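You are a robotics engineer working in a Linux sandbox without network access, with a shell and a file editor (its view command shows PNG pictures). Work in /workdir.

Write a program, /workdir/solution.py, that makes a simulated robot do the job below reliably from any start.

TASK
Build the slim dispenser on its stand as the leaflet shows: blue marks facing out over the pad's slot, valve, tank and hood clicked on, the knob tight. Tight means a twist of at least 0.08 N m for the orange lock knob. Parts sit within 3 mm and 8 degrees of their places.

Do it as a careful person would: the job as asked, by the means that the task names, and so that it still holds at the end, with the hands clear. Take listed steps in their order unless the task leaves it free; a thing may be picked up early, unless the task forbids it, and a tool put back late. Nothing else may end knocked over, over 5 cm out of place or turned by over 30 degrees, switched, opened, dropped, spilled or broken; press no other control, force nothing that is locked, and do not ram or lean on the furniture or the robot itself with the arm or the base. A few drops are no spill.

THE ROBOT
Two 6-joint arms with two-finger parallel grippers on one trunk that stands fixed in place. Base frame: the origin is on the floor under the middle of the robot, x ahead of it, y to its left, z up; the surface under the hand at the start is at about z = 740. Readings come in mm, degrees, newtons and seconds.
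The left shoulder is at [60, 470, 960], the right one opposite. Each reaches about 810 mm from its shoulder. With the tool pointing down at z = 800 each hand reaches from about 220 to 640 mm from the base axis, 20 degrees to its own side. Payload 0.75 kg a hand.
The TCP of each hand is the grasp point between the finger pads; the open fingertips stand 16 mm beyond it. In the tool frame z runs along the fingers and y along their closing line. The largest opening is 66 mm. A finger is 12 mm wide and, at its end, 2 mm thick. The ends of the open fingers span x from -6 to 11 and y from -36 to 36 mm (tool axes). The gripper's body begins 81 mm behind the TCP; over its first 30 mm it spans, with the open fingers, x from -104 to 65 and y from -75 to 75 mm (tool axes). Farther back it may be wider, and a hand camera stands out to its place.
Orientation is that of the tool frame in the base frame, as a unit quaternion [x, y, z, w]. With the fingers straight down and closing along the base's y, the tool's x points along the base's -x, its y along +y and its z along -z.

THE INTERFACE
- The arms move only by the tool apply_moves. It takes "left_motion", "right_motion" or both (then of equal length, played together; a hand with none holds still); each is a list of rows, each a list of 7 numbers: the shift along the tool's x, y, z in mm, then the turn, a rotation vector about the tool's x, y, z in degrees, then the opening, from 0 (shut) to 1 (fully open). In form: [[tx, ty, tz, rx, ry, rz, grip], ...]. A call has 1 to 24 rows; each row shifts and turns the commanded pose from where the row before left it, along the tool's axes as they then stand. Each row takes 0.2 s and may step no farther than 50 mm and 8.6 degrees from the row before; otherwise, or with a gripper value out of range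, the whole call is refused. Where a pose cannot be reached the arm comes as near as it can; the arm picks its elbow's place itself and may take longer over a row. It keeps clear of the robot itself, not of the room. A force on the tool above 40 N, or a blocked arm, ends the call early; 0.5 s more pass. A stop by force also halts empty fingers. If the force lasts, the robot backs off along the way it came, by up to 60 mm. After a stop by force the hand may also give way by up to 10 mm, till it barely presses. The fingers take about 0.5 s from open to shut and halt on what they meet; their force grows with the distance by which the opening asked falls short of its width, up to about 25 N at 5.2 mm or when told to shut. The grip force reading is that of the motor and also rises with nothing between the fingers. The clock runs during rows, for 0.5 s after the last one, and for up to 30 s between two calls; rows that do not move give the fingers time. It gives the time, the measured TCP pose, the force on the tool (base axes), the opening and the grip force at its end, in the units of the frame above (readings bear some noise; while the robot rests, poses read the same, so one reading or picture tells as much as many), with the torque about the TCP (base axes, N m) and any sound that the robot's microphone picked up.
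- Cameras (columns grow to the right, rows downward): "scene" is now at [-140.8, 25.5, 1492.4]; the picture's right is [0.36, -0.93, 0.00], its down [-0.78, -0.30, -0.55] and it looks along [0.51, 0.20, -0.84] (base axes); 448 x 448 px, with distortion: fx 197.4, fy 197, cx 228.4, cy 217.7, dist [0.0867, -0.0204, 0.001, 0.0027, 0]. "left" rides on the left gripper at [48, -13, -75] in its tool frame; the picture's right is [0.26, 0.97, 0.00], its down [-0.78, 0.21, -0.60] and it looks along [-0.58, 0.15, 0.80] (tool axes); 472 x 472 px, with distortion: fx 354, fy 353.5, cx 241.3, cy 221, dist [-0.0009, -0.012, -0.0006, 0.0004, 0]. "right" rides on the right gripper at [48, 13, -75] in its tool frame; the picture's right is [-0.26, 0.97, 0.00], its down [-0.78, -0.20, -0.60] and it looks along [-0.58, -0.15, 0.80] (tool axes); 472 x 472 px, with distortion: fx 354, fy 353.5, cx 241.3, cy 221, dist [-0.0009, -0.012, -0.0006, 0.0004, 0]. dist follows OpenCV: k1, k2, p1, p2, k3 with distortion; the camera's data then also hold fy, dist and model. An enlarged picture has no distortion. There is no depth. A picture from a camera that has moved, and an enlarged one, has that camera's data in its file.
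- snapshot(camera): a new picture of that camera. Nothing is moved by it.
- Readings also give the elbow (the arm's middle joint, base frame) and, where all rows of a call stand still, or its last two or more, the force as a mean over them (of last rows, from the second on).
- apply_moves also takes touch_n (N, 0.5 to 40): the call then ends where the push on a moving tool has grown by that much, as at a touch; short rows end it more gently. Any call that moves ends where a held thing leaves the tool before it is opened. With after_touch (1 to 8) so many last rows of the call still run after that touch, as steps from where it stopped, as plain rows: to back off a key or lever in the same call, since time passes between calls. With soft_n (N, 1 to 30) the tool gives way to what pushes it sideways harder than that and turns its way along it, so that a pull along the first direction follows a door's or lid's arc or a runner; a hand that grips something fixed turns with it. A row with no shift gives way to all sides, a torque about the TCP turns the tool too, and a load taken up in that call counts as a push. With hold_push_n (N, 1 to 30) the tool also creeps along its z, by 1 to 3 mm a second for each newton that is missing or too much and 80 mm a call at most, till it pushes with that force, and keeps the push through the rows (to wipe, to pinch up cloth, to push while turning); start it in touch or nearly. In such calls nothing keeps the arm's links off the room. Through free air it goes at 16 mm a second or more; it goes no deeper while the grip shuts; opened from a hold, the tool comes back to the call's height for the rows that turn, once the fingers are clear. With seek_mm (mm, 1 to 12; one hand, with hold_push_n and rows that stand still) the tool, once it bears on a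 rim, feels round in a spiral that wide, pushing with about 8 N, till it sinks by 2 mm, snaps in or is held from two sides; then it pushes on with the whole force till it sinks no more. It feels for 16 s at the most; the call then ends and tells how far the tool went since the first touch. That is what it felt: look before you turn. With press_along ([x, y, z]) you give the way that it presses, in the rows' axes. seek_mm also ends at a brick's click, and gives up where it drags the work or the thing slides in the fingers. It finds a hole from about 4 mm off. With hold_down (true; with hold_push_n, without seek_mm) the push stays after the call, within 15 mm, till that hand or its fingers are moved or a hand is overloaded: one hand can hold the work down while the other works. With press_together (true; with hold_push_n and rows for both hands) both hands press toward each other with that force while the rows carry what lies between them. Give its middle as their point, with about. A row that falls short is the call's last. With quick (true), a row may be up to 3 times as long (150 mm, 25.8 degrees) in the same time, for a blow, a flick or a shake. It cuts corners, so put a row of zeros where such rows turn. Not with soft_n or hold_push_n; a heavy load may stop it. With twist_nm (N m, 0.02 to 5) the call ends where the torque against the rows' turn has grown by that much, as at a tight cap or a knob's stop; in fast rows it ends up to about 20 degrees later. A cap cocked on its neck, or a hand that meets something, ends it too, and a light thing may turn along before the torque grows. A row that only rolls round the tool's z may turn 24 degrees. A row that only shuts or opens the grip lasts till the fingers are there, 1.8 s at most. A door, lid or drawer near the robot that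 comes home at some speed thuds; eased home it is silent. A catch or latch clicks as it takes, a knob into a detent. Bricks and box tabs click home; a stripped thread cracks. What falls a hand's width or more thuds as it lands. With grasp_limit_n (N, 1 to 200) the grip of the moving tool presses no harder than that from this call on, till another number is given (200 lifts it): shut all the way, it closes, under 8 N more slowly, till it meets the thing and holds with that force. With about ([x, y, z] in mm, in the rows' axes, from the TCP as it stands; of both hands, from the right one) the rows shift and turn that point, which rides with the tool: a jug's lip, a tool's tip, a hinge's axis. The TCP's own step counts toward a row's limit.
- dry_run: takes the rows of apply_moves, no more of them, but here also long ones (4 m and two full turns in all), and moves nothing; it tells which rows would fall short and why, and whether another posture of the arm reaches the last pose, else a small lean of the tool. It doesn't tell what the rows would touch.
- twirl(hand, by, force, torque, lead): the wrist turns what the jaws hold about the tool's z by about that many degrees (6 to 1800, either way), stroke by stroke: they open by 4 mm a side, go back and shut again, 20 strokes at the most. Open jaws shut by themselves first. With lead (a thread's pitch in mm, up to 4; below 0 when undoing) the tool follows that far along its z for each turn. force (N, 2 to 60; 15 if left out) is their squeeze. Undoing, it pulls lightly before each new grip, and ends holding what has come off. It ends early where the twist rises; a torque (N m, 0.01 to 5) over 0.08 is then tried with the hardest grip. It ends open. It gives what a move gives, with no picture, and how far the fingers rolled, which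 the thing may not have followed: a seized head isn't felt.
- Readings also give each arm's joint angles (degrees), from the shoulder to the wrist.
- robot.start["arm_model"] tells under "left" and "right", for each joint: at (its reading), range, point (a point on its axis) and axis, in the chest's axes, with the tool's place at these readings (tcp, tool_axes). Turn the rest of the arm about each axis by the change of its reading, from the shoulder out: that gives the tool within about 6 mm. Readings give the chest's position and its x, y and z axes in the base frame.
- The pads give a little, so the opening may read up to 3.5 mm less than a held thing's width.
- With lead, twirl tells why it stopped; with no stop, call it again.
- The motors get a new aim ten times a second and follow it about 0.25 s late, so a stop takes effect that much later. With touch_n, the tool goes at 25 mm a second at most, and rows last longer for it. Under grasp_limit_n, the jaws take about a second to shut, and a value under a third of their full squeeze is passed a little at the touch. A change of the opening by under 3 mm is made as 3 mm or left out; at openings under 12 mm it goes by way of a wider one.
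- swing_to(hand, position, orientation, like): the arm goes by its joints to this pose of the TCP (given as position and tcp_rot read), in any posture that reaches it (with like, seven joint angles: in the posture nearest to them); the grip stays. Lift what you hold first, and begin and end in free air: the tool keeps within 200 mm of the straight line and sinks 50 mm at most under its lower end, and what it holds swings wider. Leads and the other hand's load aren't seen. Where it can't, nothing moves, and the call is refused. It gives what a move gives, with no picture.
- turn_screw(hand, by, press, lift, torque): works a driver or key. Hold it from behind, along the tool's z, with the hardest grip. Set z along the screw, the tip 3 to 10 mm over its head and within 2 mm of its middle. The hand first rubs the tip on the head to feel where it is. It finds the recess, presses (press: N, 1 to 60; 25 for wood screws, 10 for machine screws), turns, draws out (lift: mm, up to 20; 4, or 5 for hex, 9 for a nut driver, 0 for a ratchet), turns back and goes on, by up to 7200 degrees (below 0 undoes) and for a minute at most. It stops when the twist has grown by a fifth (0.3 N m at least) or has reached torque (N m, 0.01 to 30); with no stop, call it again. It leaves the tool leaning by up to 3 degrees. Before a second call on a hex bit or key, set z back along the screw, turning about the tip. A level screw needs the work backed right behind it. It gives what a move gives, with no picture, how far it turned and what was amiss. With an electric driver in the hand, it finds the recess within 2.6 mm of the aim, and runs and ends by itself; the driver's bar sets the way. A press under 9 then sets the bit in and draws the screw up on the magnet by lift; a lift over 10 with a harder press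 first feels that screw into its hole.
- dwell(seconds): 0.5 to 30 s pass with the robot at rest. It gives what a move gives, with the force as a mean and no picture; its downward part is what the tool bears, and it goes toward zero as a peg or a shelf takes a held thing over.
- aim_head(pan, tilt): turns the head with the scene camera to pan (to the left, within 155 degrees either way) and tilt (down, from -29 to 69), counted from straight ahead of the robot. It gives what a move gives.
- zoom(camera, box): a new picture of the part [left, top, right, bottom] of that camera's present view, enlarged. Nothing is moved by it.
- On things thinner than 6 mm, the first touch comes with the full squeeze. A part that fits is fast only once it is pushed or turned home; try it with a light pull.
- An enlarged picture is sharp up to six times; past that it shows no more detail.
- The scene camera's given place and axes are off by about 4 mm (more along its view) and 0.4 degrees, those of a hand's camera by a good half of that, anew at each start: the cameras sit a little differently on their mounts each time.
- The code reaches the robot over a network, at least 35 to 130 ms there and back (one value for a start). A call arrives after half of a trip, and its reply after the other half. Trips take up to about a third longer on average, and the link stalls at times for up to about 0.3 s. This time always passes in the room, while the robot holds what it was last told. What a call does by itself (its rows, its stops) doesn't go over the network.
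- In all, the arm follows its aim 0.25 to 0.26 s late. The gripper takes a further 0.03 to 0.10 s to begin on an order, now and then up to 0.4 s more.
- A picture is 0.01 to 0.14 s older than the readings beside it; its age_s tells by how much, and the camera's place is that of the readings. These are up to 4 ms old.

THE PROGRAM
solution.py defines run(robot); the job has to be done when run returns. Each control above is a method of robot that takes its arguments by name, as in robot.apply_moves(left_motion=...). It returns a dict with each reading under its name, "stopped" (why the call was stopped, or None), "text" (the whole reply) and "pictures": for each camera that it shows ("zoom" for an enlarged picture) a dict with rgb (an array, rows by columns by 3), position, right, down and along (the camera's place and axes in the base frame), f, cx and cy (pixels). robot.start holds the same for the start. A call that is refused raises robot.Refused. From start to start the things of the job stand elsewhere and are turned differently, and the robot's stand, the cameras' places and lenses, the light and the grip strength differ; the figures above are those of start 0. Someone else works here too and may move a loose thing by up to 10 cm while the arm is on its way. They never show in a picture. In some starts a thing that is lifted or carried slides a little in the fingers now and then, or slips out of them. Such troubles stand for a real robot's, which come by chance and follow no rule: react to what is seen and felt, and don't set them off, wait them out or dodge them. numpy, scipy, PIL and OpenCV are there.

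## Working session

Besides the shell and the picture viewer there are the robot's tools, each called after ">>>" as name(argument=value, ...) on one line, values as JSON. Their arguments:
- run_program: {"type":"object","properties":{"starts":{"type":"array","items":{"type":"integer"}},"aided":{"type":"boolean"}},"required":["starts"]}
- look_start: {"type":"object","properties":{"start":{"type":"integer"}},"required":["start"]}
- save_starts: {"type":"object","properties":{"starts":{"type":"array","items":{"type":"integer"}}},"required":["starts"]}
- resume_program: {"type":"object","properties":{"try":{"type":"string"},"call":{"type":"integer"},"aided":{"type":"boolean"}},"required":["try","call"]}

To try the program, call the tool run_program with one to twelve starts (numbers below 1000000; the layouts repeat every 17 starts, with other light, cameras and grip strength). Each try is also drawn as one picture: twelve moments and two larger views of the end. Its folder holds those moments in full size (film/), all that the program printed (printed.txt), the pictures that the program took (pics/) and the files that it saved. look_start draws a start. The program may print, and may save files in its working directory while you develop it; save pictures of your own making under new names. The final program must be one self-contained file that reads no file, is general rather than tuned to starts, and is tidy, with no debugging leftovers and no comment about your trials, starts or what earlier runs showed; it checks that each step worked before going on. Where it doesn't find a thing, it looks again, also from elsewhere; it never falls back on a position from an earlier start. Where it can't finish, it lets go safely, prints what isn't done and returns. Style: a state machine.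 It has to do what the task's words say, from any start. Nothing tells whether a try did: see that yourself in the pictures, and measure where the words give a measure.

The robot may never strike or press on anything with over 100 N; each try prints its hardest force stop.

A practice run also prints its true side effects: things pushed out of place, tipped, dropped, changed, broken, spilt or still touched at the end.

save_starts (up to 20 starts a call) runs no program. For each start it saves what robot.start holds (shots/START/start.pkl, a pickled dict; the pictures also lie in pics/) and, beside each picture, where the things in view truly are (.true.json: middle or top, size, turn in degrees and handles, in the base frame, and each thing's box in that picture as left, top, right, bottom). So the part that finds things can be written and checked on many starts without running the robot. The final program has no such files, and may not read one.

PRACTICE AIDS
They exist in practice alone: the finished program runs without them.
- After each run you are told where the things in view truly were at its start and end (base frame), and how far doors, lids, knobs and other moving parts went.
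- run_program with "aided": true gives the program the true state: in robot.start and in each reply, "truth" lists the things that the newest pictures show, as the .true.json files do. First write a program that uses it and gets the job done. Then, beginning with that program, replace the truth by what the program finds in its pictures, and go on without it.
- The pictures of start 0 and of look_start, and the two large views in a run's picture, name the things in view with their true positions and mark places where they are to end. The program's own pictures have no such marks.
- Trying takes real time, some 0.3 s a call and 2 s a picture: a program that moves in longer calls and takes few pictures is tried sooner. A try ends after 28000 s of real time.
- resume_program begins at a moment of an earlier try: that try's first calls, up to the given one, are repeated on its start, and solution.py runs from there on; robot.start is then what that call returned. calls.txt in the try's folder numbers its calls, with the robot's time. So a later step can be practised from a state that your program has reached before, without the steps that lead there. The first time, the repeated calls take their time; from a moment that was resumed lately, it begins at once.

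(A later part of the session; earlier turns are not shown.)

```bash
cd /workdir && (awk '/^INSERT knob/{f=1} /^WIND/{f=0} f' runs/031_start9/log.txt; awk '/^PRESS/{n++} n==1||n==3' runs/031_start9/log.txt | awk '/^PRESS/{f=1} /^SETBACK/{f=0} f') | grep -v "None" | sed 's/  */ /g; s/\[ /[/g; s/ s=.*seat/ seat/; s/inhand.*//' | cut -c1-125
```

```text
INSERT knob [0.2 13.4 0.8] 2 0 cpu32
 t184 l1 at[467.6 47.8 979.8] lag[1.4 2.4 -2.8 0.3 -0. 0.1] F[0.5 -1. 0.7] w25.8 
 t185 l1 at[467.1 48.1 976.8] lag[2. 2.1 -3.3 0.3 -0. 0.2] F[0.6 -1.4 2.7] w25.8 
 t186 l1 at[468. 48.5 977. ] lag[1.1 1.7 -5. 0.5 0.1 0. ] F[0.3 -0.1 0.8] w25.8 
 t186 l1 at[468.3 48.4 976.1] lag[0.8 1.8 -5.6 0.4 0.2 0.1] F[-0.6 0.6 1.6] w25.8 
 t187 l1 at[468.4 48.6 975.2] lag[0.7 1.6 -6.2 0.5 0.2 0. ] F[-0.9 1.7 2.4] w25.8 
 t188 l1 at[468.9 48.1 975.2] lag[0.2 2.1 -7.7 0.7 0.2 -0.2] F[-1.7 0.1 4. ] w25.8 heard: pop
 t189 l4 at[468.8 48.3 975. ] lag[-2.5 1.5 -15.2 1.4 1.3 -0.3] F[-1.4 2.9 7.3] w25.8 
 64 True knob seat[0.6 0.6 6.8] [-0.1 -0.9 -123.5] 
 65 True knob seat[0.5 0.7 6.8] [-0.1 -0.8 -123.4] 
 65 True hood seat[0.3 0. 0.1] [-0. -0.1 0.2]
 66 True knob seat[0.9 0. 6.5] [0.2 -0.3 -123. ] 
 66 True hood seat[0.3 0.1 0.2] [-0.1 -0.2 0.2]
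RELEASE knob [0.7 6.3 0.1] 2 1 cpu32
 t192 l1 at[468.5 48.2 975.4] lag[-2.2 1.6 -15.6 1.6 0.9 -0.2] F[0. -0.9 0.2] w39.8 
 t194 l5 at[451.8 77.7 1018.8] lag[0. 3.5 8.8 -0.3 -0.6 -0.1] F[2.6 -2.7 1.2] w39.8 
VERIFY knob [0.7 6.3 0.1] 2 1 cpu32
 67 True knob seat[-0.1 0.3 7.4] [-0.3 -0.8 -122.3]
 67 True hood seat[0.4 0.1 0.2] [-0.3 0.2 -0.1]
 68 True knob seat[0.5 -0.3 6.7] [0.4 -0. -122.3]
 68 True hood seat[0.3 -0.2 0.2] [-0.4 0.3 -0.1]
INSERT knob [0.4 18.1 1. ] 2 2 cpu71
 t1180 l2 at[474.6 49.4 986. ] lag[-1. 8.1 -14.8 1.7 0.6 -0.1] F[1.5 -0.8 7.2] w25.6 
 t1181 l2 at[476.6 50.5 985. ] lag[-2.9 9.6 -19.1 2.3 0.9 -0.6] F[2.1 -1.9 10. ] w25.6 
 t1182 l4 at[476.4 50.6 985.1] lag[-3.2 4.6 -16.3 1.8 1. -0.4] F[-1. -0.4 5.2] w25.6 
 154 True knob seat[2.5 -1.7 17.9] [-1.3 0.9 -109.1] 
 155 True knob seat[2.5 -1.7 17.9] [-1.3 1. -109.2] 
 155 False hood seat[-0.4 -1.4 0.6] [0.1 0.3 0.3]
 156 True knob seat[2.4 -1.6 18. ] [-1.3 1. -109.2] 
 156 False hood seat[-0.4 -1.4 0.7] [0.1 0.3 0.3]
 t1184 l4 at[476.8 50.8 985.3] lag[-1.2 1.8 4. -0.1 -0.4 0. ] F[-0.8 -0.3 -1.6] w25.6 
 t1185 l2 at[474.2 50.7 987.8] lag[-4.4 1.2 10.5 -0.4 -0.5 0.1] F[3.4 -1.7 -2.9] w25.6 
ALIGN knob left 27.1 44 0.3 seat cpu72
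 157 True knob seat[0.3 -1.3 20.6] [-1.2 1.5 -109.2] 
 157 False hood seat[-0.4 -1.4 0.7] [0.1 0.3 0.3]
 158 True knob seat[0.3 -1.2 20.4] [-1.2 1.5 -109. ] 
 158 False hood seat[-0.4 -1.4 0.7] [0.1 0.3 0.3]
 t1187 l2 at[472.3 49.7 987.7] lag[1.3 4.4 -4.1 0.3 0.5 0.1] F[-1.1 -0.3 -1.1] w25.6 
 159 True knob seat[-1.7 -2.4 20.3] [-0.2 0.4 -111.1] 
 159 False hood seat[-0.4 -1.4 0.7] [0.1 0.3 0.3]
 160 True knob seat[-2.6 -2. 19.9] [-0.3 0.6 -111.2] 
 160 False hood seat[-0.7 -1.4 0.9] [0.1 0.4 0.3]
 t1189 l2 at[474.3 50.9 985.9] lag[3.1 2.7 -3.8 0.3 -0.1 0.2] F[-4.1 2.7 2. ] w25.6 
 161 True knob seat[-0.8 -0.8 18. ] [-0.8 1. -111.3] 
 161 False hood seat[-0.7 -1.4 0.9] [0.1 0.4 0.3]
 162 True knob seat[-0.6 -1.1 18.4] [-0.8 1.1 -110.9] 
 162 False hood seat[-0.6 -1.4 0.8] [0.1 0.4 0.3]
INSERT knob [0.5 17.5 0.8] 2 2 cpu74
 t1191 l2 at[475.7 48.6 985.5] lag[0.8 5.7 -11.6 1.2 0. -0. ] F[-1.7 -0.4 3.7] w25.6 
 t1192 l2 at[476.7 49.3 985.2] lag[-1.3 7.4 -12.7 1.7 -0.1 -0.4] F[2.8 -0.7 7. ] w25.6 
 t1193 l4 at[477.4 49.8 984.8] lag[-3. 4.6 -15.3 1.9 1.1 -0.5] F[-0.8 0.3 5.9] w25.6 
 163 True knob seat[2.2 -2.7 17.6] [-1.3 2.1 -110.4] 
 164 True knob seat[2.2 -2.7 17.6] [-1.2 2.2 -110.4] 
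 164 False hood seat[-0.6 -1.4 0.8] [0.1 0.4 0.3]
 165 True knob seat[2.2 -2.7 17.9] [-1.3 2.2 -110.5] 
 165 False hood seat[-0.6 -1.4 0.8] [0.1 0.4 0.3]
 t1196 l4 at[477.4 50.2 985. ] lag[0.2 2.1 4.6 -0.3 -0.5 0.2] F[-1.1 0.7 -1.5] w25.6 
 t1197 l2 at[476.3 51.6 985.6] lag[-3.3 0.1 14.9 -0.8 -1. -0.2] F[3.1 -2.2 -3.1] w25.6 
ALIGN knob left 27.1 44 0.3 seat cpu75
 166 True knob seat[1.2 -0.5 18.6] [-1.4 3.1 -110. ] 
 166 False hood seat[-0.6 -1.4 0.8] [0.1 0.4 0.3]
 167 True knob seat[1.2 -0.6 18.7] [-1.4 3.1 -109.9] 
 167 False hood seat[-0.7 -1.4 0.8] [0.1 0.4 0.3]
 t1199 l2 at[475.9 51.1 984.4] lag[-0.2 4.9 11.5 -0.7 -1.1 0.1] F[3.7 -3.3 -1.2] w25.6 
 168 True knob seat[0.8 -1.9 17.7] [-0.3 0.7 -110.8] 
 168 False hood seat[-0.7 -1.4 0.8] [0.1 0.4 0.3]
 169 True knob seat[0.6 -1.6 17.8] [-0.3 0.7 -110.7] 
 169 False hood seat[-0.7 -1.4 0.9] [0.1 0.4 0.3]
 t1200 l1 at[475.5 53.1 982. ] lag[-4.1 0.1 11. -0.7 -1. -0.5] F[4.6 -2.6 -1.9] w25.6 
 170 True knob seat[0.3 0.2 15.5] [-0.3 0.5 -110.1] 
 170 False hood seat[-0.7 -1.4 0.9] [0.1 0.4 0.3]
 171 True knob seat[0.1 0.2 15.3] [-0.3 0.5 -110.2] 
 171 False hood seat[-0.8 -1.4 0.9] [0.1 0.4 0.3]
 t1202 l1 at[474.4 52. 981. ] lag[-3.7 -0.4 9. -0.7 -0.7 -0.5] F[3.1 -2.6 -2. ] w25.6 
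INSERT knob [0.7 13.5 0.2] 2 2 cpu77
 t1203 l1 at[473.8 51. 979.6] lag[-2.9 0.1 2.4 -0.3 -0.3 -0.3] F[1.9 -1. -0.5] w25.6 
 t1204 l1 at[473.6 50.1 979.7] lag[1.5 4.7 -4.9 0.3 0.3 0.3] F[-0.3 -0.9 1.1] w25.6 
 t1205 l1 at[474.4 50.6 979.7] lag[1.8 6.1 -6.5 0.5 0.3 0.2] F[0. -0.2 0.3] w25.6 
 t1205 l1 at[475.3 51.2 979.3] lag[1.5 7.1 -7.5 0.7 0.2 0.1] F[0.8 -1.1 1.6] w25.6 
 t1206 l1 at[475.5 51.4 979.3] lag[1.2 8. -8.5 0.8 0.1 0. ] F[-0.3 -0.1 2.5] w25.6 
 t1207 l1 at[475.9 52.1 979.2] lag[0.6 8.2 -9. 1.1 0. 0. ] F[1.8 -1.6 4.4] w25.6 
 t1208 l1 at[476. 52.2 979.2] lag[-0.2 8.6 -9.3 1.1 0.1 -0.2] F[1.5 -1.3 5.2] w25.6 
 t1209 l1 at[476.1 52.2 979.2] lag[-1. 9.1 -9.1 1.2 0. -0.2] F[1.5 -2.5 5.5] w25.6 
 t1209 l1 at[475.6 52.5 979.3] lag[-1.4 9.3 -8.3 1.2 0.1 -0.3] F[3.1 -3.7 5.2] w25.6 
 t1210 l1 at[475.4 52.9 979.3] lag[-1.5 9.1 -10.7 1.4 0.2 -0.2] F[2.6 -2.2 5.7] w25.6 
 t1211 l1 at[475.4 53. 979.1] lag[-1.5 9.1 -14.7 1.8 0.3 -0.3] F[1.6 -2.2 8.9] w25.6 
 t1212 l1 at[475.5 52.7 978.9] lag[-1.6 9.4 -19. 2.2 0.4 -0.5] F[1.5 -2.1 9.2] w25.8 
 t1212 l1 at[475.5 52.6 978.8] lag[-1.8 10. -20.4 2.2 0.4 -0.5] F[1.2 -1.5 9.5] w25.8 
 t1213 l1 at[475.7 52.6 978.6] lag[-2.1 10.5 -21.7 2.4 0.5 -0.5] F[1.8 -2.2 9.5] w25.8 
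 t1214 l1 at[475.7 52.5 978.5] lag[-2.5 11.3 -22.8 2.5 0.7 -0.5] F[2.3 -2.2 10.9] w25.8 
 t1215 l1 at[475.5 52.7 978.6] lag[-2.6 12. -23.6 2.5 0.8 -0.5] F[1.9 -3.7 10.9] w25.8 
 t1216 l4 at[475.3 52.5 978.7] lag[-3. 4.9 -14.7 1.8 0.8 -0.5] F[-0.1 -0.4 6.5] w25.8 
 172 True knob seat[-0.7 -2.1 12.9] [-0.2 -2. -110.4] 
 173 True knob seat[-0.7 -2.1 12.9] [-0.2 -1.9 -110.6] 
 173 False hood seat[-0.8 -1.4 0.9] [0.1 0.4 0.3]
 174 True knob seat[-0.5 -2.7 13.1] [-0.1 -1.9 -110.5] 
 174 False hood seat[-0.7 -1.4 0.9] [0.1 0.4 0.3]
 t1219 l4 at[475.4 52. 979.9] lag[-0.5 2.8 4.5 -0.1 -0.3 0.1] F[0.2 -1.6 -0.7] w25.8 
 t1220 l1 at[474.3 53.3 978.8] lag[-1.1 0.6 17.3 -0.7 -1.1 -0.1] F[1. 0.3 -2.8] w25.8 
ALIGN knob left 27.1 44 0.3 seat cpu79
 175 True knob seat[-1.4 -1.5 13. ] [-0.4 -1. -110.5] 
 175 False hood seat[-0.7 -1.4 0.9] [0.1 0.4 0.3]
 176 True knob seat[-1.5 -1.2 12.9] [-0.3 -0.9 -110.5] 
 176 False hood seat[-0.7 -1.4 0.9] [0.1 0.4 0.3]
 t1222 l1 at[474.9 53.3 980.4] lag[-0.6 0. 14.7 -0.9 -1. -0.2] F[-0.9 0.6 -4.2] w25.8 
 177 True knob seat[-0.8 -1.2 14.5] [-0.1 -0.8 -110.4] 
 177 False hood seat[-0.7 -1.4 0.9] [0.1 0.4 0.3]
 178 True knob seat[-0.7 -1.4 14.7] [-0.1 -0.8 -110.4] 
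 178 False hood seat[-0.7 -1.4 0.9] [0.1 0.4 0.3]
INSERT knob [0.3 13.9 1. ] 2 2 cpu80
 t1223 l1 at[476.1 51.7 983. ] lag[-2.8 2.2 1.1 -0. -0.1 -0.1] F[2.3 -1. -1.1] w25.8 
 t1224 l2 at[474.5 52.5 979.2] lag[0.9 6.2 -5.7 0.7 0.2 0.3] F[1.5 -0.5 2.1] w25.8 
 t1225 l1 at[474.8 52.9 979.1] lag[1.4 7.2 -7.2 1. 0.3 0.1] F[0.4 -1.1 3.5] w25.8 
 t1226 l1 at[475.2 53. 979. ] lag[1.6 8.2 -8.7 1.1 0.2 0.2] F[-0.6 0.1 4.4] w25.6 
 t1227 l1 at[475.2 53.1 978.9] lag[2. 9.3 -10.1 1.3 0.2 0.1] F[-0.5 -0.8 3.7] w25.8 
 t1228 l1 at[475.4 53.4 978.9] lag[2.2 10.1 -11.6 1.5 0.3 0.2] F[0.2 -1.2 4. ] w25.6 
 t1228 l1 at[475.8 53.9 978.7] lag[2. 10.5 -12.8 1.7 0.2 0.1] F[0.7 -1.1 5.5] w25.6 
 t1229 l1 at[475.8 54. 978.7] lag[2.1 11. -14.3 1.8 0.2 0.1] F[0.3 -1.6 5.5] w25.6 
 t1230 l1 at[476. 54.3 978.6] lag[2.1 11.3 -15.7 2. 0.3 0.2] F[0.8 -1.9 8.1] w25.8 
 t1231 l1 at[476.2 54.3 978.6] lag[1.7 11.7 -17.2 2.1 0.3 0. ] F[-0.5 -0.6 7.8] w25.8 
 t1232 l4 at[476.7 54.3 978.6] lag[-3.5 4.7 -14.5 1.7 0.6 -0.8] F[-0.9 0. 7. ] w25.8 
 179 True knob seat[0.4 -1.7 13.8] [-0.5 -2.9 -110.5] 
 180 True knob seat[0.4 -1.7 13.7] [-0.4 -2.8 -110.6] 
 180 False hood seat[-0.7 -1.4 0.9] [0.1 0.4 0.3]
 181 True knob seat[0.4 -1.7 13.6] [-0.3 -2.8 -110.8] 
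 181 False hood seat[-0.7 -1.4 0.9] [0.1 0.4 0.3]
 t1235 l4 at[476.9 54.1 979.1] lag[-0.7 2.5 5.2 -0.3 -0.2 0.1] F[0.5 -0.9 -1.9] w25.8 
 t1235 l1 at[475.7 56.1 978.7] lag[-1.6 -1.3 18. -1.1 -1.2 -0.3] F[0.2 0.3 -3.5] w25.8 
ALIGN knob left 27.1 44 0.3 seat cpu81
 182 True knob seat[-0.5 0.6 13.4] [-0.3 -1.4 -110.4] 
 182 False hood seat[-0.7 -1.4 0.9] [0.1 0.4 0.3]
 183 True knob seat[-0.5 0.5 13.4] [-0.2 -1.4 -110.5] 
 183 False hood seat[-0.7 -1.4 0.9] [0.1 0.4 0.3]
 t1237 l2 at[475.3 55.6 982.6] lag[-1.4 -2.2 2.4 -0. 0.3 -0.5] F[-2.7 2.1 -1.3] w25.8 
 184 True knob seat[-0.7 0.8 16.8] [-0.1 0.3 -110.7] 
 184 False hood seat[-0.7 -1.4 0.9] [0.1 0.4 0.3]
 185 True knob seat[-0.8 1. 16.8] [-0.1 0.4 -110.8] 
 185 False hood seat[-0.7 -1.4 0.8] [0.2 0.4 0.3]
 t1239 l1 at[475.7 54.3 980.3] lag[-2.9 -2.3 -0.1 0.1 0.2 -0.6] F[-1.2 1.7 -0.6] w25.8 
 186 True knob seat[-0.5 -0.4 14.5] [-0.3 0.4 -110.6] 
 186 False hood seat[-0.7 -1.4 0.8] [0.2 0.4 0.3]
 187 True knob seat[-0.5 -0.5 14.5] [-0.2 0.4 -110.9] 
 187 False hood seat[-0.7 -1.4 0.9] [0.2 0.4 0.3]
 t1241 l1 at[475.4 53.2 979.8] lag[-3. -2.1 0.3 -0. 0.2 -0.6] F[-2.1 1.2 -1.1] w25.6 
INSERT knob [0.3 13.2 0.1] 2 2 cpu84
 t1241 l1 at[475.1 51.8 980.2] lag[-3.8 -0.1 -3.3 0.3 0.3 -0.5] F[0.1 1.4 -1.4] w25.8 
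 t1242 l1 at[474.5 51.5 979.9] lag[-0.6 5.1 -5.2 0.4 0.6 0.1] F[0.4 -0.7 0. ] w25.6 
 t1243 l1 at[474.8 53.9 978.1] lag[-0.2 4.8 -5.3 0.6 0.6 -0.1] F[1.4 -0.4 0.8] w25.6 
 t1244 l1 at[474.8 53.9 978.1] lag[0.4 4.9 -6.9 0.6 0.6 0.1] F[0.2 -1.1 0.9] w25.6 
 t1244 l1 at[475.3 53.6 977.9] lag[-0.7 3.5 -8.3 0.8 0.5 -0.2] F[0.3 1.3 2.5] w25.6 
 t1245 l1 at[475.7 53.2 977.8] lag[-1.7 3.4 -9.7 1. 0.5 -0.3] F[-0.1 -0.2 3.1] w25.6 
 t1246 l1 at[475.7 53.2 977.8] lag[-2. 3.4 -5.3 1.1 0.4 -0.3] F[0.3 -0.1 3.9] w25.6 
 t1247 l1 at[475.7 53.5 978. ] lag[-2.7 2.5 -2.7 0.9 0.3 -0.5] F[1.1 -1.1 3.2] w25.6 
 t1248 l1 at[475.6 54. 978. ] lag[-2.7 2. -0.9 0.8 0.2 -0.6] F[0.4 -1.6 2.7] w25.6 
 t1248 l1 at[475.5 53.7 977.9] lag[-4.2 3.4 -7.3 1.1 0.3 -0.6] F[3.4 -1.3 4.4] w25.6 
 t1249 l1 at[475.5 53.5 977.5] lag[-4.4 3.8 -10.4 1.4 0.5 -0.7] F[1.7 -1. 5.5] w25.6 
 t1250 l1 at[475.3 53.6 977.6] lag[-4.4 3.8 -6.7 1.3 0.4 -0.7] F[2.6 -2. 3. ] w25.6 
 t1251 l1 at[474.4 53.1 977.6] lag[-0.5 8.5 -17.2 1.8 0.9 -0.3] F[1.2 -1.2 6.4] w25.6 
 t1252 l1 at[474.8 53.6 977.5] lag[0. 9.3 -18.6 2.1 0.7 -0.4] F[1.6 -1.4 8.3] w25.6 
 t1252 l1 at[474.8 53.9 977.4] lag[0.8 9.9 -20. 2.2 0.8 -0.2] F[0.2 -1.8 7.8] w25.6 
 t1253 l1 at[474.9 54. 977.4] lag[1.6 10.5 -21.5 2.2 0.9 -0.3] F[-0.6 -0.9 8.7] w25.6 
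 t1255 l4 at[474.9 54. 977.5] lag[-3.5 3.2 -13. 1.5 0.7 -0.4] F[0.4 -0.3 6.3] w25.6 
 188 True knob seat[-1.8 -1.6 12.4] [-0. -0.5 -111.4] 
 189 True knob seat[-1.9 -1.6 12.4] [0. -0.4 -111.4] 
 189 False hood seat[-0.7 -1.4 0.9] [0.2 0.4 0.3]
 190 True knob seat[-1.8 -1.9 12.4] [0.1 -0.4 -111.5] 
 190 False hood seat[-0.7 -1.4 0.8] [0.2 0.4 0.3]
 t1257 l4 at[474.4 53.1 978.3] lag[-0.3 1.5 6.7 -0.4 -0.5 -0.1] F[1.6 -1.1 -2.2] w25.6 
 t1258 l1 at[474.8 54.6 980. ] lag[2.9 2.3 13.7 -0.8 -0.8 0.3] F[-0.6 0. -4.3] w25.6 
ALIGN knob left 27.1 44 0.3 seat cpu85
 191 True knob seat[-1.8 -1. 14.7] [0. 0.3 -111.9] 
 191 False hood seat[-0.7 -1.4 0.8] [0.2 0.4 0.3]
 192 True knob seat[-1.8 -1.1 15.4] [0. 0.2 -112. ] 
 192 False hood seat[-0.7 -1.4 0.8] [0.2 0.4 0.3]
 t1260 l1 at[476.7 53.1 983.3] lag[1.3 5.4 -2. 0.2 0.2 0.4] F[1. -0.6 -0.1] w25.6 
 193 True knob seat[0.2 -3.2 18.9] [0.3 -1.5 -112.1] 
 193 False hood seat[-0.7 -1.4 0.8] [0.2 0.4 0.3]
 194 True knob seat[-0.1 -2.9 18.5] [0.4 -1.5 -112.2] 
 194 False hood seat[-0.8 -1.4 0.9] [0.2 0.4 0.3]
 t1261 l1 at[476.9 54.8 982.3] lag[1.5 4.7 3.6 -0.1 0.1 0.4] F[0.7 -0.2 -1.7] w25.6 
INSERT knob [0.8 16.6 1.4] 2 2 cpu86
 t1262 l2 at[476.5 55.2 978.2] lag[0.7 4. -5.5 0.5 0.5 0.3] F[0.2 0.5 0.2] w25.6 
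 t1263 l1 at[476.9 55.1 978. ] lag[0.1 3.4 -6.8 0.6 0.4 0. ] F[-1.4 0.7 1.6] w25.6 
 t1264 l1 at[477.3 54.6 977.8] lag[-0.8 3.6 -8.1 0.9 0.4 0.1] F[0.3 0.2 2.1] w25.6 
 t1265 l1 at[477.6 54.5 977.7] lag[-2.6 3.2 -7.7 1. 0.4 -0.2] F[0. 0.6 2.9] w25.6 
 t1266 l1 at[477.6 54.9 977.8] lag[-2.7 3. -2.5 0.9 0.2 -0.4] F[1.7 -1.1 3.3] w25.6 
 t1266 l1 at[477.4 55.7 978. ] lag[-2.8 2.1 0.3 0.6 0.1 -0.4] F[0.4 -1.1 1.6] w25.6 
 t1267 l1 at[477.3 55.9 978.1] lag[-3. 1.5 1.4 0.5 0. -0.4] F[0.9 -1.5 0.7] w25.6 
 t1268 l1 at[476.9 55.4 977.9] lag[-4.4 2.8 -6.7 0.9 0.4 -0.4] F[3.1 -1.6 3.9] w25.6 
 t1269 l1 at[477. 55.1 977.6] lag[-4.6 3.2 -11.3 1.4 0.4 -0.5] F[1.5 -0.8 4.6] w25.6 
 t1269 l1 at[477. 55.3 977.6] lag[-4.7 3.1 -7.6 1.3 0.5 -0.6] F[2.1 -0.5 5. ] w25.6 
 t1270 l1 at[476.7 55.6 977.8] lag[-4.4 2.7 -6.2 1.1 0.4 -0.6] F[0.7 -0.6 3.6] w25.6 
 t1271 l1 at[476.5 55.4 977.8] lag[-4.3 2.9 -6. 1.1 0.5 -0.5] F[0.2 -2.1 3.5] w25.6 
 t1272 l1 at[476.3 55.5 977.9] lag[-4. 2.8 -6.1 1. 0.4 -0.4] F[0.9 -2.6 2.7] w25.6 
 t1273 l4 at[475.8 55.3 977.9] lag[-2.6 3.5 -12.9 1.5 0.8 -0.2] F[-0.5 -0.3 4.1] w25.6 
 195 True knob seat[-1.2 -1. 13.6] [0.8 -1.8 -111.6] 
 196 True knob seat[-1.2 -1. 13.6] [0.8 -1.7 -111.5] 
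 196 False hood seat[-0.8 -1.4 0.9] [0.2 0.4 0.3]
 197 True knob seat[-1.2 -1.2 13.5] [0.8 -1.7 -111.5] 
 197 False hood seat[-0.8 -1.4 0.9] [0.2 0.4 0.3]
 t1276 l4 at[475.9 54.2 978.9] lag[-0.9 1.7 6.5 -0.2 -0.3 -0.1] F[-0.1 0.4 -2.3] w25.6 
 t1276 l1 at[475.9 54.5 981.8] lag[2.6 3.6 11.6 -0.5 -0.6 0.4] F[-1.8 1. -2.9] w25.6 
ALIGN knob left 27.1 44 0.3 seat cpu87
 198 True knob seat[-1.1 -1.8 17.2] [0.7 -1.4 -112. ] 
 198 False hood seat[-0.8 -1.4 0.9] [0.2 0.4 0.3]
 199 True knob seat[-1.1 -1.6 17.4] [0.8 -1.4 -112.1] 
 199 False hood seat[-0.8 -1.4 0.9] [0.2 0.4 0.3]
 t1278 l2 at[475.8 52.7 983.9] lag[-1.2 -1.3 2.2 -0.1 0.1 -0.1] F[-3.5 1.1 -0.5] w25.6 
 200 True knob seat[-1.2 -2.9 19.3] [-0.2 0.3 -111.3] 
 200 False hood seat[-0.8 -1.4 0.9] [0.2 0.4 0.3]
 201 True knob seat[-1.1 -3.1 19. ] [-0.2 0.2 -111.4] 
 201 False hood seat[-0.8 -1.4 0.9] [0.2 0.4 0.3]
 t1280 l2 at[475.6 51.6 982.8] lag[0.5 5. -4.7 0.3 0.6 0.3] F[0.4 -0.7 -0.6] w25.6 
 202 True knob seat[-1.5 -4.4 18. ] [-0.2 -0.5 -111.8] 
 202 False hood seat[-0.8 -1.4 0.9] [0.2 0.4 0.3]
 203 True knob seat[-1.5 -4.4 17.9] [-0.1 -0.5 -111.9] 
 203 False hood seat[-0.8 -1.4 0.9] [0.2 0.4 0.3]
 t1282 l1 at[476.8 54. 981.4] lag[0. 4.7 -2.4 0.3 0.5 0.1] F[0.4 0.1 -0.3] w25.6 
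INSERT knob [0.5 15.6 0.7] 2 2 cpu90
 t1283 l2 at[475.9 54.1 978.7] lag[1.3 4.4 -5.4 0.3 0.6 0.3] F[0. -0.3 0.1] w25.6 
 t1284 l1 at[476.4 54.1 977.4] lag[1. 4. -5.8 0.4 0.5 0.2] F[-1.3 0.7 1.3] w25.6 
 t1285 l1 at[476.7 53.8 977.3] lag[1.2 4.2 -7. 0.7 0.4 0.1] F[-0.3 0.7 2.9] w25.6 
 t1285 l1 at[476.9 53.4 977. ] lag[0.8 4.8 -8.4 0.9 0.5 0.2] F[0. 0.1 2.6] w25.6 
 t1286 l1 at[476.9 53.4 976.9] lag[0.4 5.4 -9.8 1. 0.6 0. ] F[1.3 -0.5 3. ] w25.6 
 t1287 l1 at[476.9 53.3 976.8] lag[0.1 6.2 -11.2 1.2 0.6 0. ] F[0.6 -0.1 3.7] w25.6 
 t1288 l1 at[476.9 53.2 976.7] lag[-0.2 7.2 -12.3 1.3 0.7 -0. ] F[0.2 -0.6 4.6] w25.6 
 t1288 l1 at[477.1 53.4 976.7] lag[-0.6 8.1 -13.3 1.4 0.6 0. ] F[0.3 -1.7 5.4] w25.6 
 t1289 l1 at[477.2 53.6 976.6] lag[-1.1 8.7 -14. 1.7 0.7 -0.2] F[2.6 -2.2 7. ] w25.6 
 t1290 l1 at[477. 54. 976.6] lag[-1.4 9.2 -14.6 1.8 0.8 -0.1] F[3. -2.6 7.1] w25.6 
 t1291 l1 at[477. 54.3 976.5] lag[-1.8 9.5 -16.7 2. 0.8 -0.2] F[2.7 -2.5 7.7] w25.6 
 t1292 l1 at[477. 54.4 976.4] lag[-2. 9.7 -19.9 2.3 0.9 -0.2] F[1.7 -1.3 9.6] w25.6 
 t1292 l1 at[477. 54.5 976.3] lag[-2.2 10. -21.3 2.5 1. -0.3] F[2. -2.4 10.2] w25.6 
 t1293 l1 at[476.8 54.7 976.2] lag[-2.2 10.2 -22.7 2.6 1. -0.3] F[2.7 -2.9 9.9] w25.6 
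 t1294 l1 at[476.8 54.7 976.1] lag[-2.2 10.5 -24.1 2.7 1.2 -0.3] F[0.7 -1.7 10.3] w25.6 
 t1295 l1 at[476.8 54.7 976.1] lag[-2.2 10.8 -25.6 2.9 1.2 -0.3] F[2.1 -3.8 11.5] w25.6 
 t1296 l4 at[476.9 54.7 976.1] lag[-2.7 3.6 -13. 1.5 0.7 -0.4] F[0.1 -0.4 3.7] w25.6 
 204 True knob seat[-0.9 -2.3 12.3] [-0.5 -0.9 -111.4] 
 205 True knob seat[-0.9 -2.3 12.3] [-0.5 -0.8 -111.5] 
 205 True hood seat[-2.3 -1.2 4.9] [0.3 0.9 0.3]
 206 True knob seat[-0. -2.6 9.9] [-0.3 -1.1 -111.7] 
 206 True hood seat[-2.5 -1.1 6.7] [-0.4 1.5 0.7]
RELEASE knob [2.9 3.4 1.9] 2 2 cpu91
 t1299 l1 at[477.3 55. 975.4] lag[-3.1 3.3 -12.3 1.6 0.7 -0.6] F[1. 0.2 4.3] w39.6 
 t1300 l6 at[466.2 103. 1012.8] lag[-2.1 5.5 4.2 0.2 -0.1 0.2] F[2.8 -1. -0.6] w39.6 
VERIFY knob [2.9 3.4 1.9] 2 2 cpu91
 207 False knob seat[-0. -3.1 10. ] [0.3 -0.3 -111.1]
 208 False knob seat[-0. -3.1 10. ] [0.3 -0.3 -111.1]
 208 False hood seat[-2.5 -1.1 6.7] [-0.4 1.5 0.7]
SETBACK the knob is not on its seat
RECOVER cpu92
SURVEY cpu92
 t1306 l21 at[295. 460.4 1053.6] lag[-1.5 4.7 2.2 1.4 0.5 0.5] F[1.8 -0.4 1.6] w39.6 
 t1312 r24 at[297.8 -471.6 1051.6] lag[-1.8 -3.6 2.2 -0.6 0.3 -0. ] F[3.4 1.7 1.1] w66.0 
 seek knob False (np.float32(0.35), array([541.6, -188.6, 753.3]), array([0.3, 0.9, 0. ]))
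SCOUT cpu93
 t1318 r19 at[251.5 -41.6 921.4] lag[-1.2 2.1 0.2 0.3 0. -0.2] F[-0.5 -3.9 -0.3] w66.0 
 t1322 r19 at[298.2 -471.1 1051.2] lag[-1.7 -3.6 2.7 -0.6 -0.1 0.2] F[3.4 0.9 0.6] w66.0 
 t1327 l18 at[359.9 208.6 928.6] lag[0.6 -0.7 -2.6 0.2 0.1 -0.4] F[-1.9 1.4 -0.1] w39.6 
 t1332 l18 at[296.6 463.8 1052.4] lag[-1.1 2.8 1.3 1.3 0.5 0.4] F[2. 1. -0.3] w39.6 
 t1336 l19 at[437.8 406.9 921.1] lag[2.3 4.7 -0.1 0.7 -0.2 -0.2] F[-1.9 -0.5 1. ] w39.6 
 t1341 l19 at[296.6 463.9 1054.9] lag[-0.9 2.4 1.9 1.4 0.7 -0. ] F[1.4 0.6 1.8] w39.6 
 t1345 l15 at[513.5 360.4 921.6] lag[2.1 1.2 0.4 0.8 -0.4 -0.5] F[-3. 0.2 0.6] w39.6 
 seek knob False (np.float32(0.1), array([757.3, 140.5, 747. ]), array([-0., 0., 1.]))
 t1349 l15 at[297.4 466.4 1055.1] lag[-1.3 2.2 2.6 1.3 0.4 0.5] F[2.5 -0.4 1. ] w39.6 
 t1353 r14 at[450.5 -254.2 916.2] lag[2.2 2.6 1.3 -0.4 -0.7 0.5] F[-2.5 -0.5 -0.3] w66.0 
 seek knob True (0.62, array([545.6, -166.6, 753.3]), array([-0., -1., -0.]))
 t1357 r15 at[297.9 -474.1 1050.8] lag[-1.6 -4. 3.1 -1. 0.5 -0.8] F[2.4 -0.2 0.8] w66.0 
PLAN cpu96
SETBACK no hand can take the knob
RECOVER cpu97
SURVEY cpu97
 215 False knob s=0.16 p=0.05 v=1.00 d=[-4.2 -6.5 0.1 0. 0. 0.1] at[545.7 -166.5 753.3]
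 seek knob False (np.float32(0.42), array([541.3, -188.8, 753.3]), array([0.3, 0.9, -0. ]))
SCOUT cpu98
 t1365 r19 at[248.6 -40.4 919.8] lag[-1.3 2. 0.4 0.6 0.1 -0.2] F[-0.6 -4.7 -0.4] w66.0 
 t1369 r19 at[298.4 -471.4 1053. ] lag[-1.6 -3.2 1.3 -0.7 0.3 0.2] F[2.4 0.6 1.3] w66.0 
 t1374 l21 at[434.4 173.3 924.4] lag[-0.7 -0.6 -1.8 0.2 0. -0.5] F[-3.5 1.2 0.2] w39.6 
 t1379 l20 at[296.1 461.8 1053.1] lag[-1.6 4.4 2.2 1.3 0.6 0.3] F[1.3 -0.1 1.5] w39.6 
 t1384 l19 at[437.7 407.7 922. ] lag[2.2 5.9 0.2 0.8 -0.2 -0.1] F[-3.9 -0.1 -0.7] w39.6 
 t1389 l19 at[296.9 465.2 1054.5] lag[-1.3 2.1 2.6 1. 0.5 0. ] F[1.4 0.6 1. ] w39.6 
 t1392 l15 at[512.5 361.3 923. ] lag[3.4 0.7 0.8 0.8 -0.4 -0.5] F[-3.3 0.3 0.5] w39.6 
 seek knob False (np.float32(0.11), array([755.5, 142. , 747. ]), array([-0., -0., -1.]))
 t1397 l15 at[299. 464.4 1056.7] lag[-1.7 3.9 1.8 1.3 0.5 0.8] F[1.6 -0.9 0.4] w39.6 
 t1401 r15 at[448.6 -253.6 914.9] lag[2.9 2.3 0.1 -0.3 -0.3 0.5] F[-3.5 -1.4 0. ] w66.0 
 seek knob True (0.62, array([546.5, -166.2, 753.3]), array([-0., -1., -0.]))
 t1405 r14 at[297.9 -477. 1053. ] lag[-1. -1.2 0.8 -1.2 0.2 -0.6] F[2.3 0.5 1.6] w66.0 
PLAN cpu102
SETBACK no hand can take the knob
RECOVER cpu104
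SURVEY cpu104
 221 False knob s=0.16 p=0.05 v=1.00 d=[-5.3 -6.7 0. 0. 0. -0.2] at[546.5 -166.4 753.3]
 seek knob False (np.float32(0.42), array([541.2, -188.8, 753.3]), array([0.3, 0.9, -0. ]))
SCOUT cpu105
 t1413 r19 at[243.1 -36.7 917.7] lag[-0.3 0.4 0.2 0.5 -0. -0.5] F[-0.9 -3.9 -0.3] w66.0 
 t1418 r19 at[297.5 -471.7 1051.9] lag[-1.9 -3.7 0.9 -0.6 0. 0.3] F[2.2 0.1 0.5] w66.0 
 t1422 l20 at[435. 176.1 922.6] lag[-0.1 -1. -0.4 0.1 -0.2 -0.7] F[-3.9 1.8 -0.2] w39.6 
 t1427 l20 at[295.9 462.8 1053.4] lag[-1. 3.5 2.8 1.1 0.6 0.9] F[2.2 -0.6 1.3] w39.6 
 t1432 l19 at[439.5 407.1 921.7] lag[1.3 5.8 1.3 0.8 -0.2 -0.3] F[-3. -0.7 -1. ] w39.6 
 t1437 l19 at[295.7 466.2 1054.5] lag[-1.1 1.3 2.9 1.4 0.6 0.1] F[2.2 0.4 2.1] w39.6 
 t1440 l15 at[512.8 359.3 923.1] lag[2.6 0.5 1.2 0.8 -0.3 -0.6] F[-3.2 -0.2 0.1] w39.6 
 seek knob False (np.float32(0.09), array([748.6, 141.6, 753.3]), array([-0.3, 1. , 0. ]))
 t1445 l17 at[298.7 464.3 1055.5] lag[-2. 4.1 2.9 1.5 0.5 0.8] F[2.4 0. 0.3] w39.6 
 t1449 r15 at[488.4 -269.3 912.6] lag[2.6 1.3 0.6 -0.3 -0.5 0.6] F[-3. -1.3 0.4] w66.0 
 seek knob True (0.6, array([543.1, -163. , 753.3]), array([0.1, -1. , 0. ]))
 t1454 r17 at[299.4 -475. 1052. ] lag[-3. -3.3 2.1 -1.3 0.1 -0.7] F[3.2 0.7 0.4] w66.0 
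PLAN cpu109
SETBACK no hand can take the knob
RECOVER cpu111
SURVEY cpu111
 227 False knob s=0.18 p=0.04 v=1.00 d=[-6.9 -7. -0.1 0. 0. 1.1] at[543.1 -162.9 753.3]
 seek knob False (np.float32(0.42), array([541.5, -188.8, 753.3]), array([0.3, 0.9, -0. ]))
SCOUT cpu112
 t1463 r21 at[460. -291.6 911.1] lag[0.2 0.2 1.5 -0.1 -0.5 0.8] F[-3.9 -1.1 0. ] w66.0 
 seek knob False (np.float64(0.55), array([528.2, -167.7, 753.3]), array([1., -0., 0.]))
 t1469 r21 at[297.2 -473.8 1052.8] lag[-3.3 -4.6 1.3 -1.1 0.1 -0.6] F[3.2 0.8 0.7] w66.0 
 t1474 l20 at[434. 174.7 924.1] lag[0.7 0.4 -0.3 0.1 -0.1 -0.4] F[-4.1 2.5 0.2] w39.6 
 t1479 l20 at[295.1 464.6 1053. ] lag[-0.2 2.5 3.2 1.2 0.6 0.7] F[1.9 0.4 0.6] w39.6 
 t1483 l19 at[437.1 406.9 921.8] lag[4.1 4.5 1.3 0.5 -0.2 -0.3] F[-3.2 0.3 -0.3] w39.6 
 t1488 l19 at[297. 465.4 1056. ] lag[0.2 0.8 2.5 1.1 0.5 -0. ] F[2.2 0.1 1. ] w39.6 
 t1492 l15 at[512.9 358.4 922.7] lag[3.7 1.2 1. 0.7 -0.3 -0.5] F[-3.5 1.1 -0.4] w39.6 
 seek knob False (np.float32(0.1), array([757.4, 137.9, 747. ]), array([-0., -0., 1.]))
 t1497 l17 at[299.3 465.6 1056.3] lag[-1.5 3. 2.1 1.4 0.5 0.5] F[2. -0.3 1.3] w39.6 
 t1500 r15 at[489.6 -268.3 912.4] lag[0.4 0.8 1.6 -0.1 -0.9 0.7] F[-2.7 -1.2 -0.5] w66.0 
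 seek knob True (0.6, array([542.6, -163.1, 753.3]), array([-0.1, 1. , 0. ]))
 t1505 r15 at[299.3 -474. 1051.9] lag[-4.8 -4.1 1.4 -1.1 0.1 -0.8] F[2.8 -0.3 1.5] w66.0 
PLAN cpu117
SETBACK no hand can take the knob
RECOVER cpu119
SURVEY cpu119
PRESS knob [1.6 1.8 0.9] 2 2 cpu58
 t1071 l1 at[290.8 459. 1050.2] lag[1.4 3.9 1.7 1.2 0.5 -0.1] F[2. 0.8 0.8] w0.0 
 t1075 l16 at[452.4 53.1 1018.6] lag[1.6 0.2 -3.2 -0.1 0.3 0.2] F[-3.3 3.2 -2.3] w0.0 
 126 True knob seat[-1. 0.4 3.7] [0.1 -1. -125.9]
 126 True hood seat[0.6 -0.7 1.4] [0.6 0.2 0.7]
 t1077 l5 at[469.5 39.1 990.2] lag[2.9 2.6 -1.6 -0.2 0. 0.1] F[-4.6 3.7 -0.1] w0.0 
 127 True knob seat[-0.6 0.4 3.6] [0.2 -1.3 -126.1]
 127 True hood seat[0.4 -0.6 1.4] [0.8 0.2 0.7]
 t1078 l2 at[469.6 39.3 987.3] lag[-3.5 2.3 3.6 -0.4 -0.1 -0.2] F[3.7 -3.2 1.4] w0.0 
 t1079 l2 at[468.5 39.8 980.7] lag[-4.5 2.3 5.8 -0.5 -0.3 -0.3] F[3.9 -3.8 1.1] w0.0 
 t1080 l1 at[468.2 39.9 980.7] lag[-5.1 2.1 4.3 -0.5 -0.1 -0.3] F[4.8 -3.9 2.1] w0.0 
 t1081 l1 at[467.2 40.4 980.5] lag[-4.7 1.5 3. -0.3 0.1 -0.4] F[4. -4.5 2.1] w0.0 
 t1082 l4 at[467.8 40.9 980.1] lag[-2.7 5.5 -20.5 1.9 1.9 0.2] F[-0.8 0.6 8.2] w0.0 
 t1083 l4 at[468.2 41.1 979.6] lag[-4.7 8.2 -33. 3.1 3. 0.1] F[0.8 -1. 15.2] w0.0 
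 t1085 l4 at[468.4 40.1 977.9] lag[-6.5 11.7 -44.4 4.3 4.3 0.3] F[-2.6 -0.3 18.6] w0.0 
 t1086 l4 at[468.6 39.4 977.6] lag[-8.6 13.7 -58.3 5.5 5.3 0.1] F[-3.3 2.2 24.3] w0.0 
 t1087 l2 at[467.7 40. 989.9] lag[1.7 0.7 12.1 -1.1 -0.9 -0.1] F[-0.1 0.2 -1.6] w0.0 
 t1089 l5 at[452.7 54.7 1040.6] lag[-2.9 0.8 13.8 -1. -0.9 -0.5] F[0.5 -0.1 -2.9] w0.0 
VERIFY knob [1.4 2.1 1.9] 2 2 cpu59
 128 True knob seat[-0.3 -0.4 4.4] [-0.1 -1.5 -125.9]
 128 True hood seat[0.3 -0.8 1.4] [1.1 -0.2 0.8]
PRESS knob [1.7 2.5 2.1] 2 2 cpu63
 t1122 l1 at[294.7 460.3 1049.2] lag[-1.9 3.4 2. 0.9 0.4 0.6] F[2.2 0.4 0.7] w0.0 
 t1125 l16 at[448.7 66. 1016.3] lag[-1.1 -1.3 -1. -0.1 -0.2 -0.3] F[-2.8 2.8 -0.9] w0.0 
 134 True knob seat[-0.9 -0.4 3.4] [-0. -1.1 -125.9]
 134 True hood seat[0.3 -1.2 0.9] [0.9 0.3 0.3]
 t1127 l5 at[467.5 44.7 991.8] lag[1.2 -0.2 -0.7 -0.4 -0.2 -0.4] F[-1.9 2.9 -0.8] w0.0 
 135 True knob seat[-0.9 -0.1 2.9] [0.3 -0.6 -126.7]
 135 True hood seat[0.1 -1.1 1. ] [1. 0.2 0.3]
 t1129 l2 at[468.9 41.3 988. ] lag[-5. 1.4 -5.7 0.6 0.5 -0.4] F[0.2 -0.4 1.5] w0.0 
 t1130 l2 at[465.5 43.2 981.6] lag[-1.8 5.4 4.5 -0. -0.1 0.1] F[3.2 -3.2 2.9] w0.0 
 t1130 l1 at[466.3 42.9 981.5] lag[-0.9 6.3 -0.3 0.4 0.3 0.2] F[2.5 -3.5 3.7] w0.0 
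 t1131 l1 at[466.3 43.7 981.5] lag[-0.3 7. -0.8 0.5 0.3 0.4] F[2.2 -2.9 3. ] w0.0 
 t1133 l4 at[466.4 43.7 981. ] lag[-5. 4. -20.7 1.9 1.8 -0.2] F[-2.5 1.1 8.6] w0.0 
 t1134 l4 at[466.5 43.2 980.5] lag[-7.7 7.4 -34.5 3.1 3.4 -0.3] F[-1.6 1.6 15.4] w0.0 
 t1136 l4 at[467.4 44.3 979.7] lag[-11.2 8.6 -48. 4.3 4.8 -0.2] F[-1.7 2.6 20.5] w0.0 
 t1137 l4 at[465.6 42.2 979. ] lag[-11.3 14.6 -61.7 6. 5.7 0. ] F[-2.3 1.6 23.6] w0.0 
 t1138 l4 at[465.8 41.8 978.3] lag[-15.8 15.8 -75.3 7. 7.1 -0.2] F[-4.6 4.4 29.3] w0.0 
 t1140 l3 at[465.6 40.3 986.2] lag[-1. 0.2 16. -0.9 -1.2 -0.3] F[-0.6 0.6 -2. ] w0.0 
 t1141 l6 at[442.2 58.7 1035.3] lag[-4.6 3. 5.8 -0.5 0. -0.4] F[2.8 -3. 0.4] w0.0 
VERIFY knob [1.7 1.8 1.4] 2 2 cpu64
 136 True knob seat[-0.7 -0.2 2.6] [0.2 -0.8 -125.8]
 136 True hood seat[0.5 -1.2 0.4] [0.9 0.3 0.3]
```

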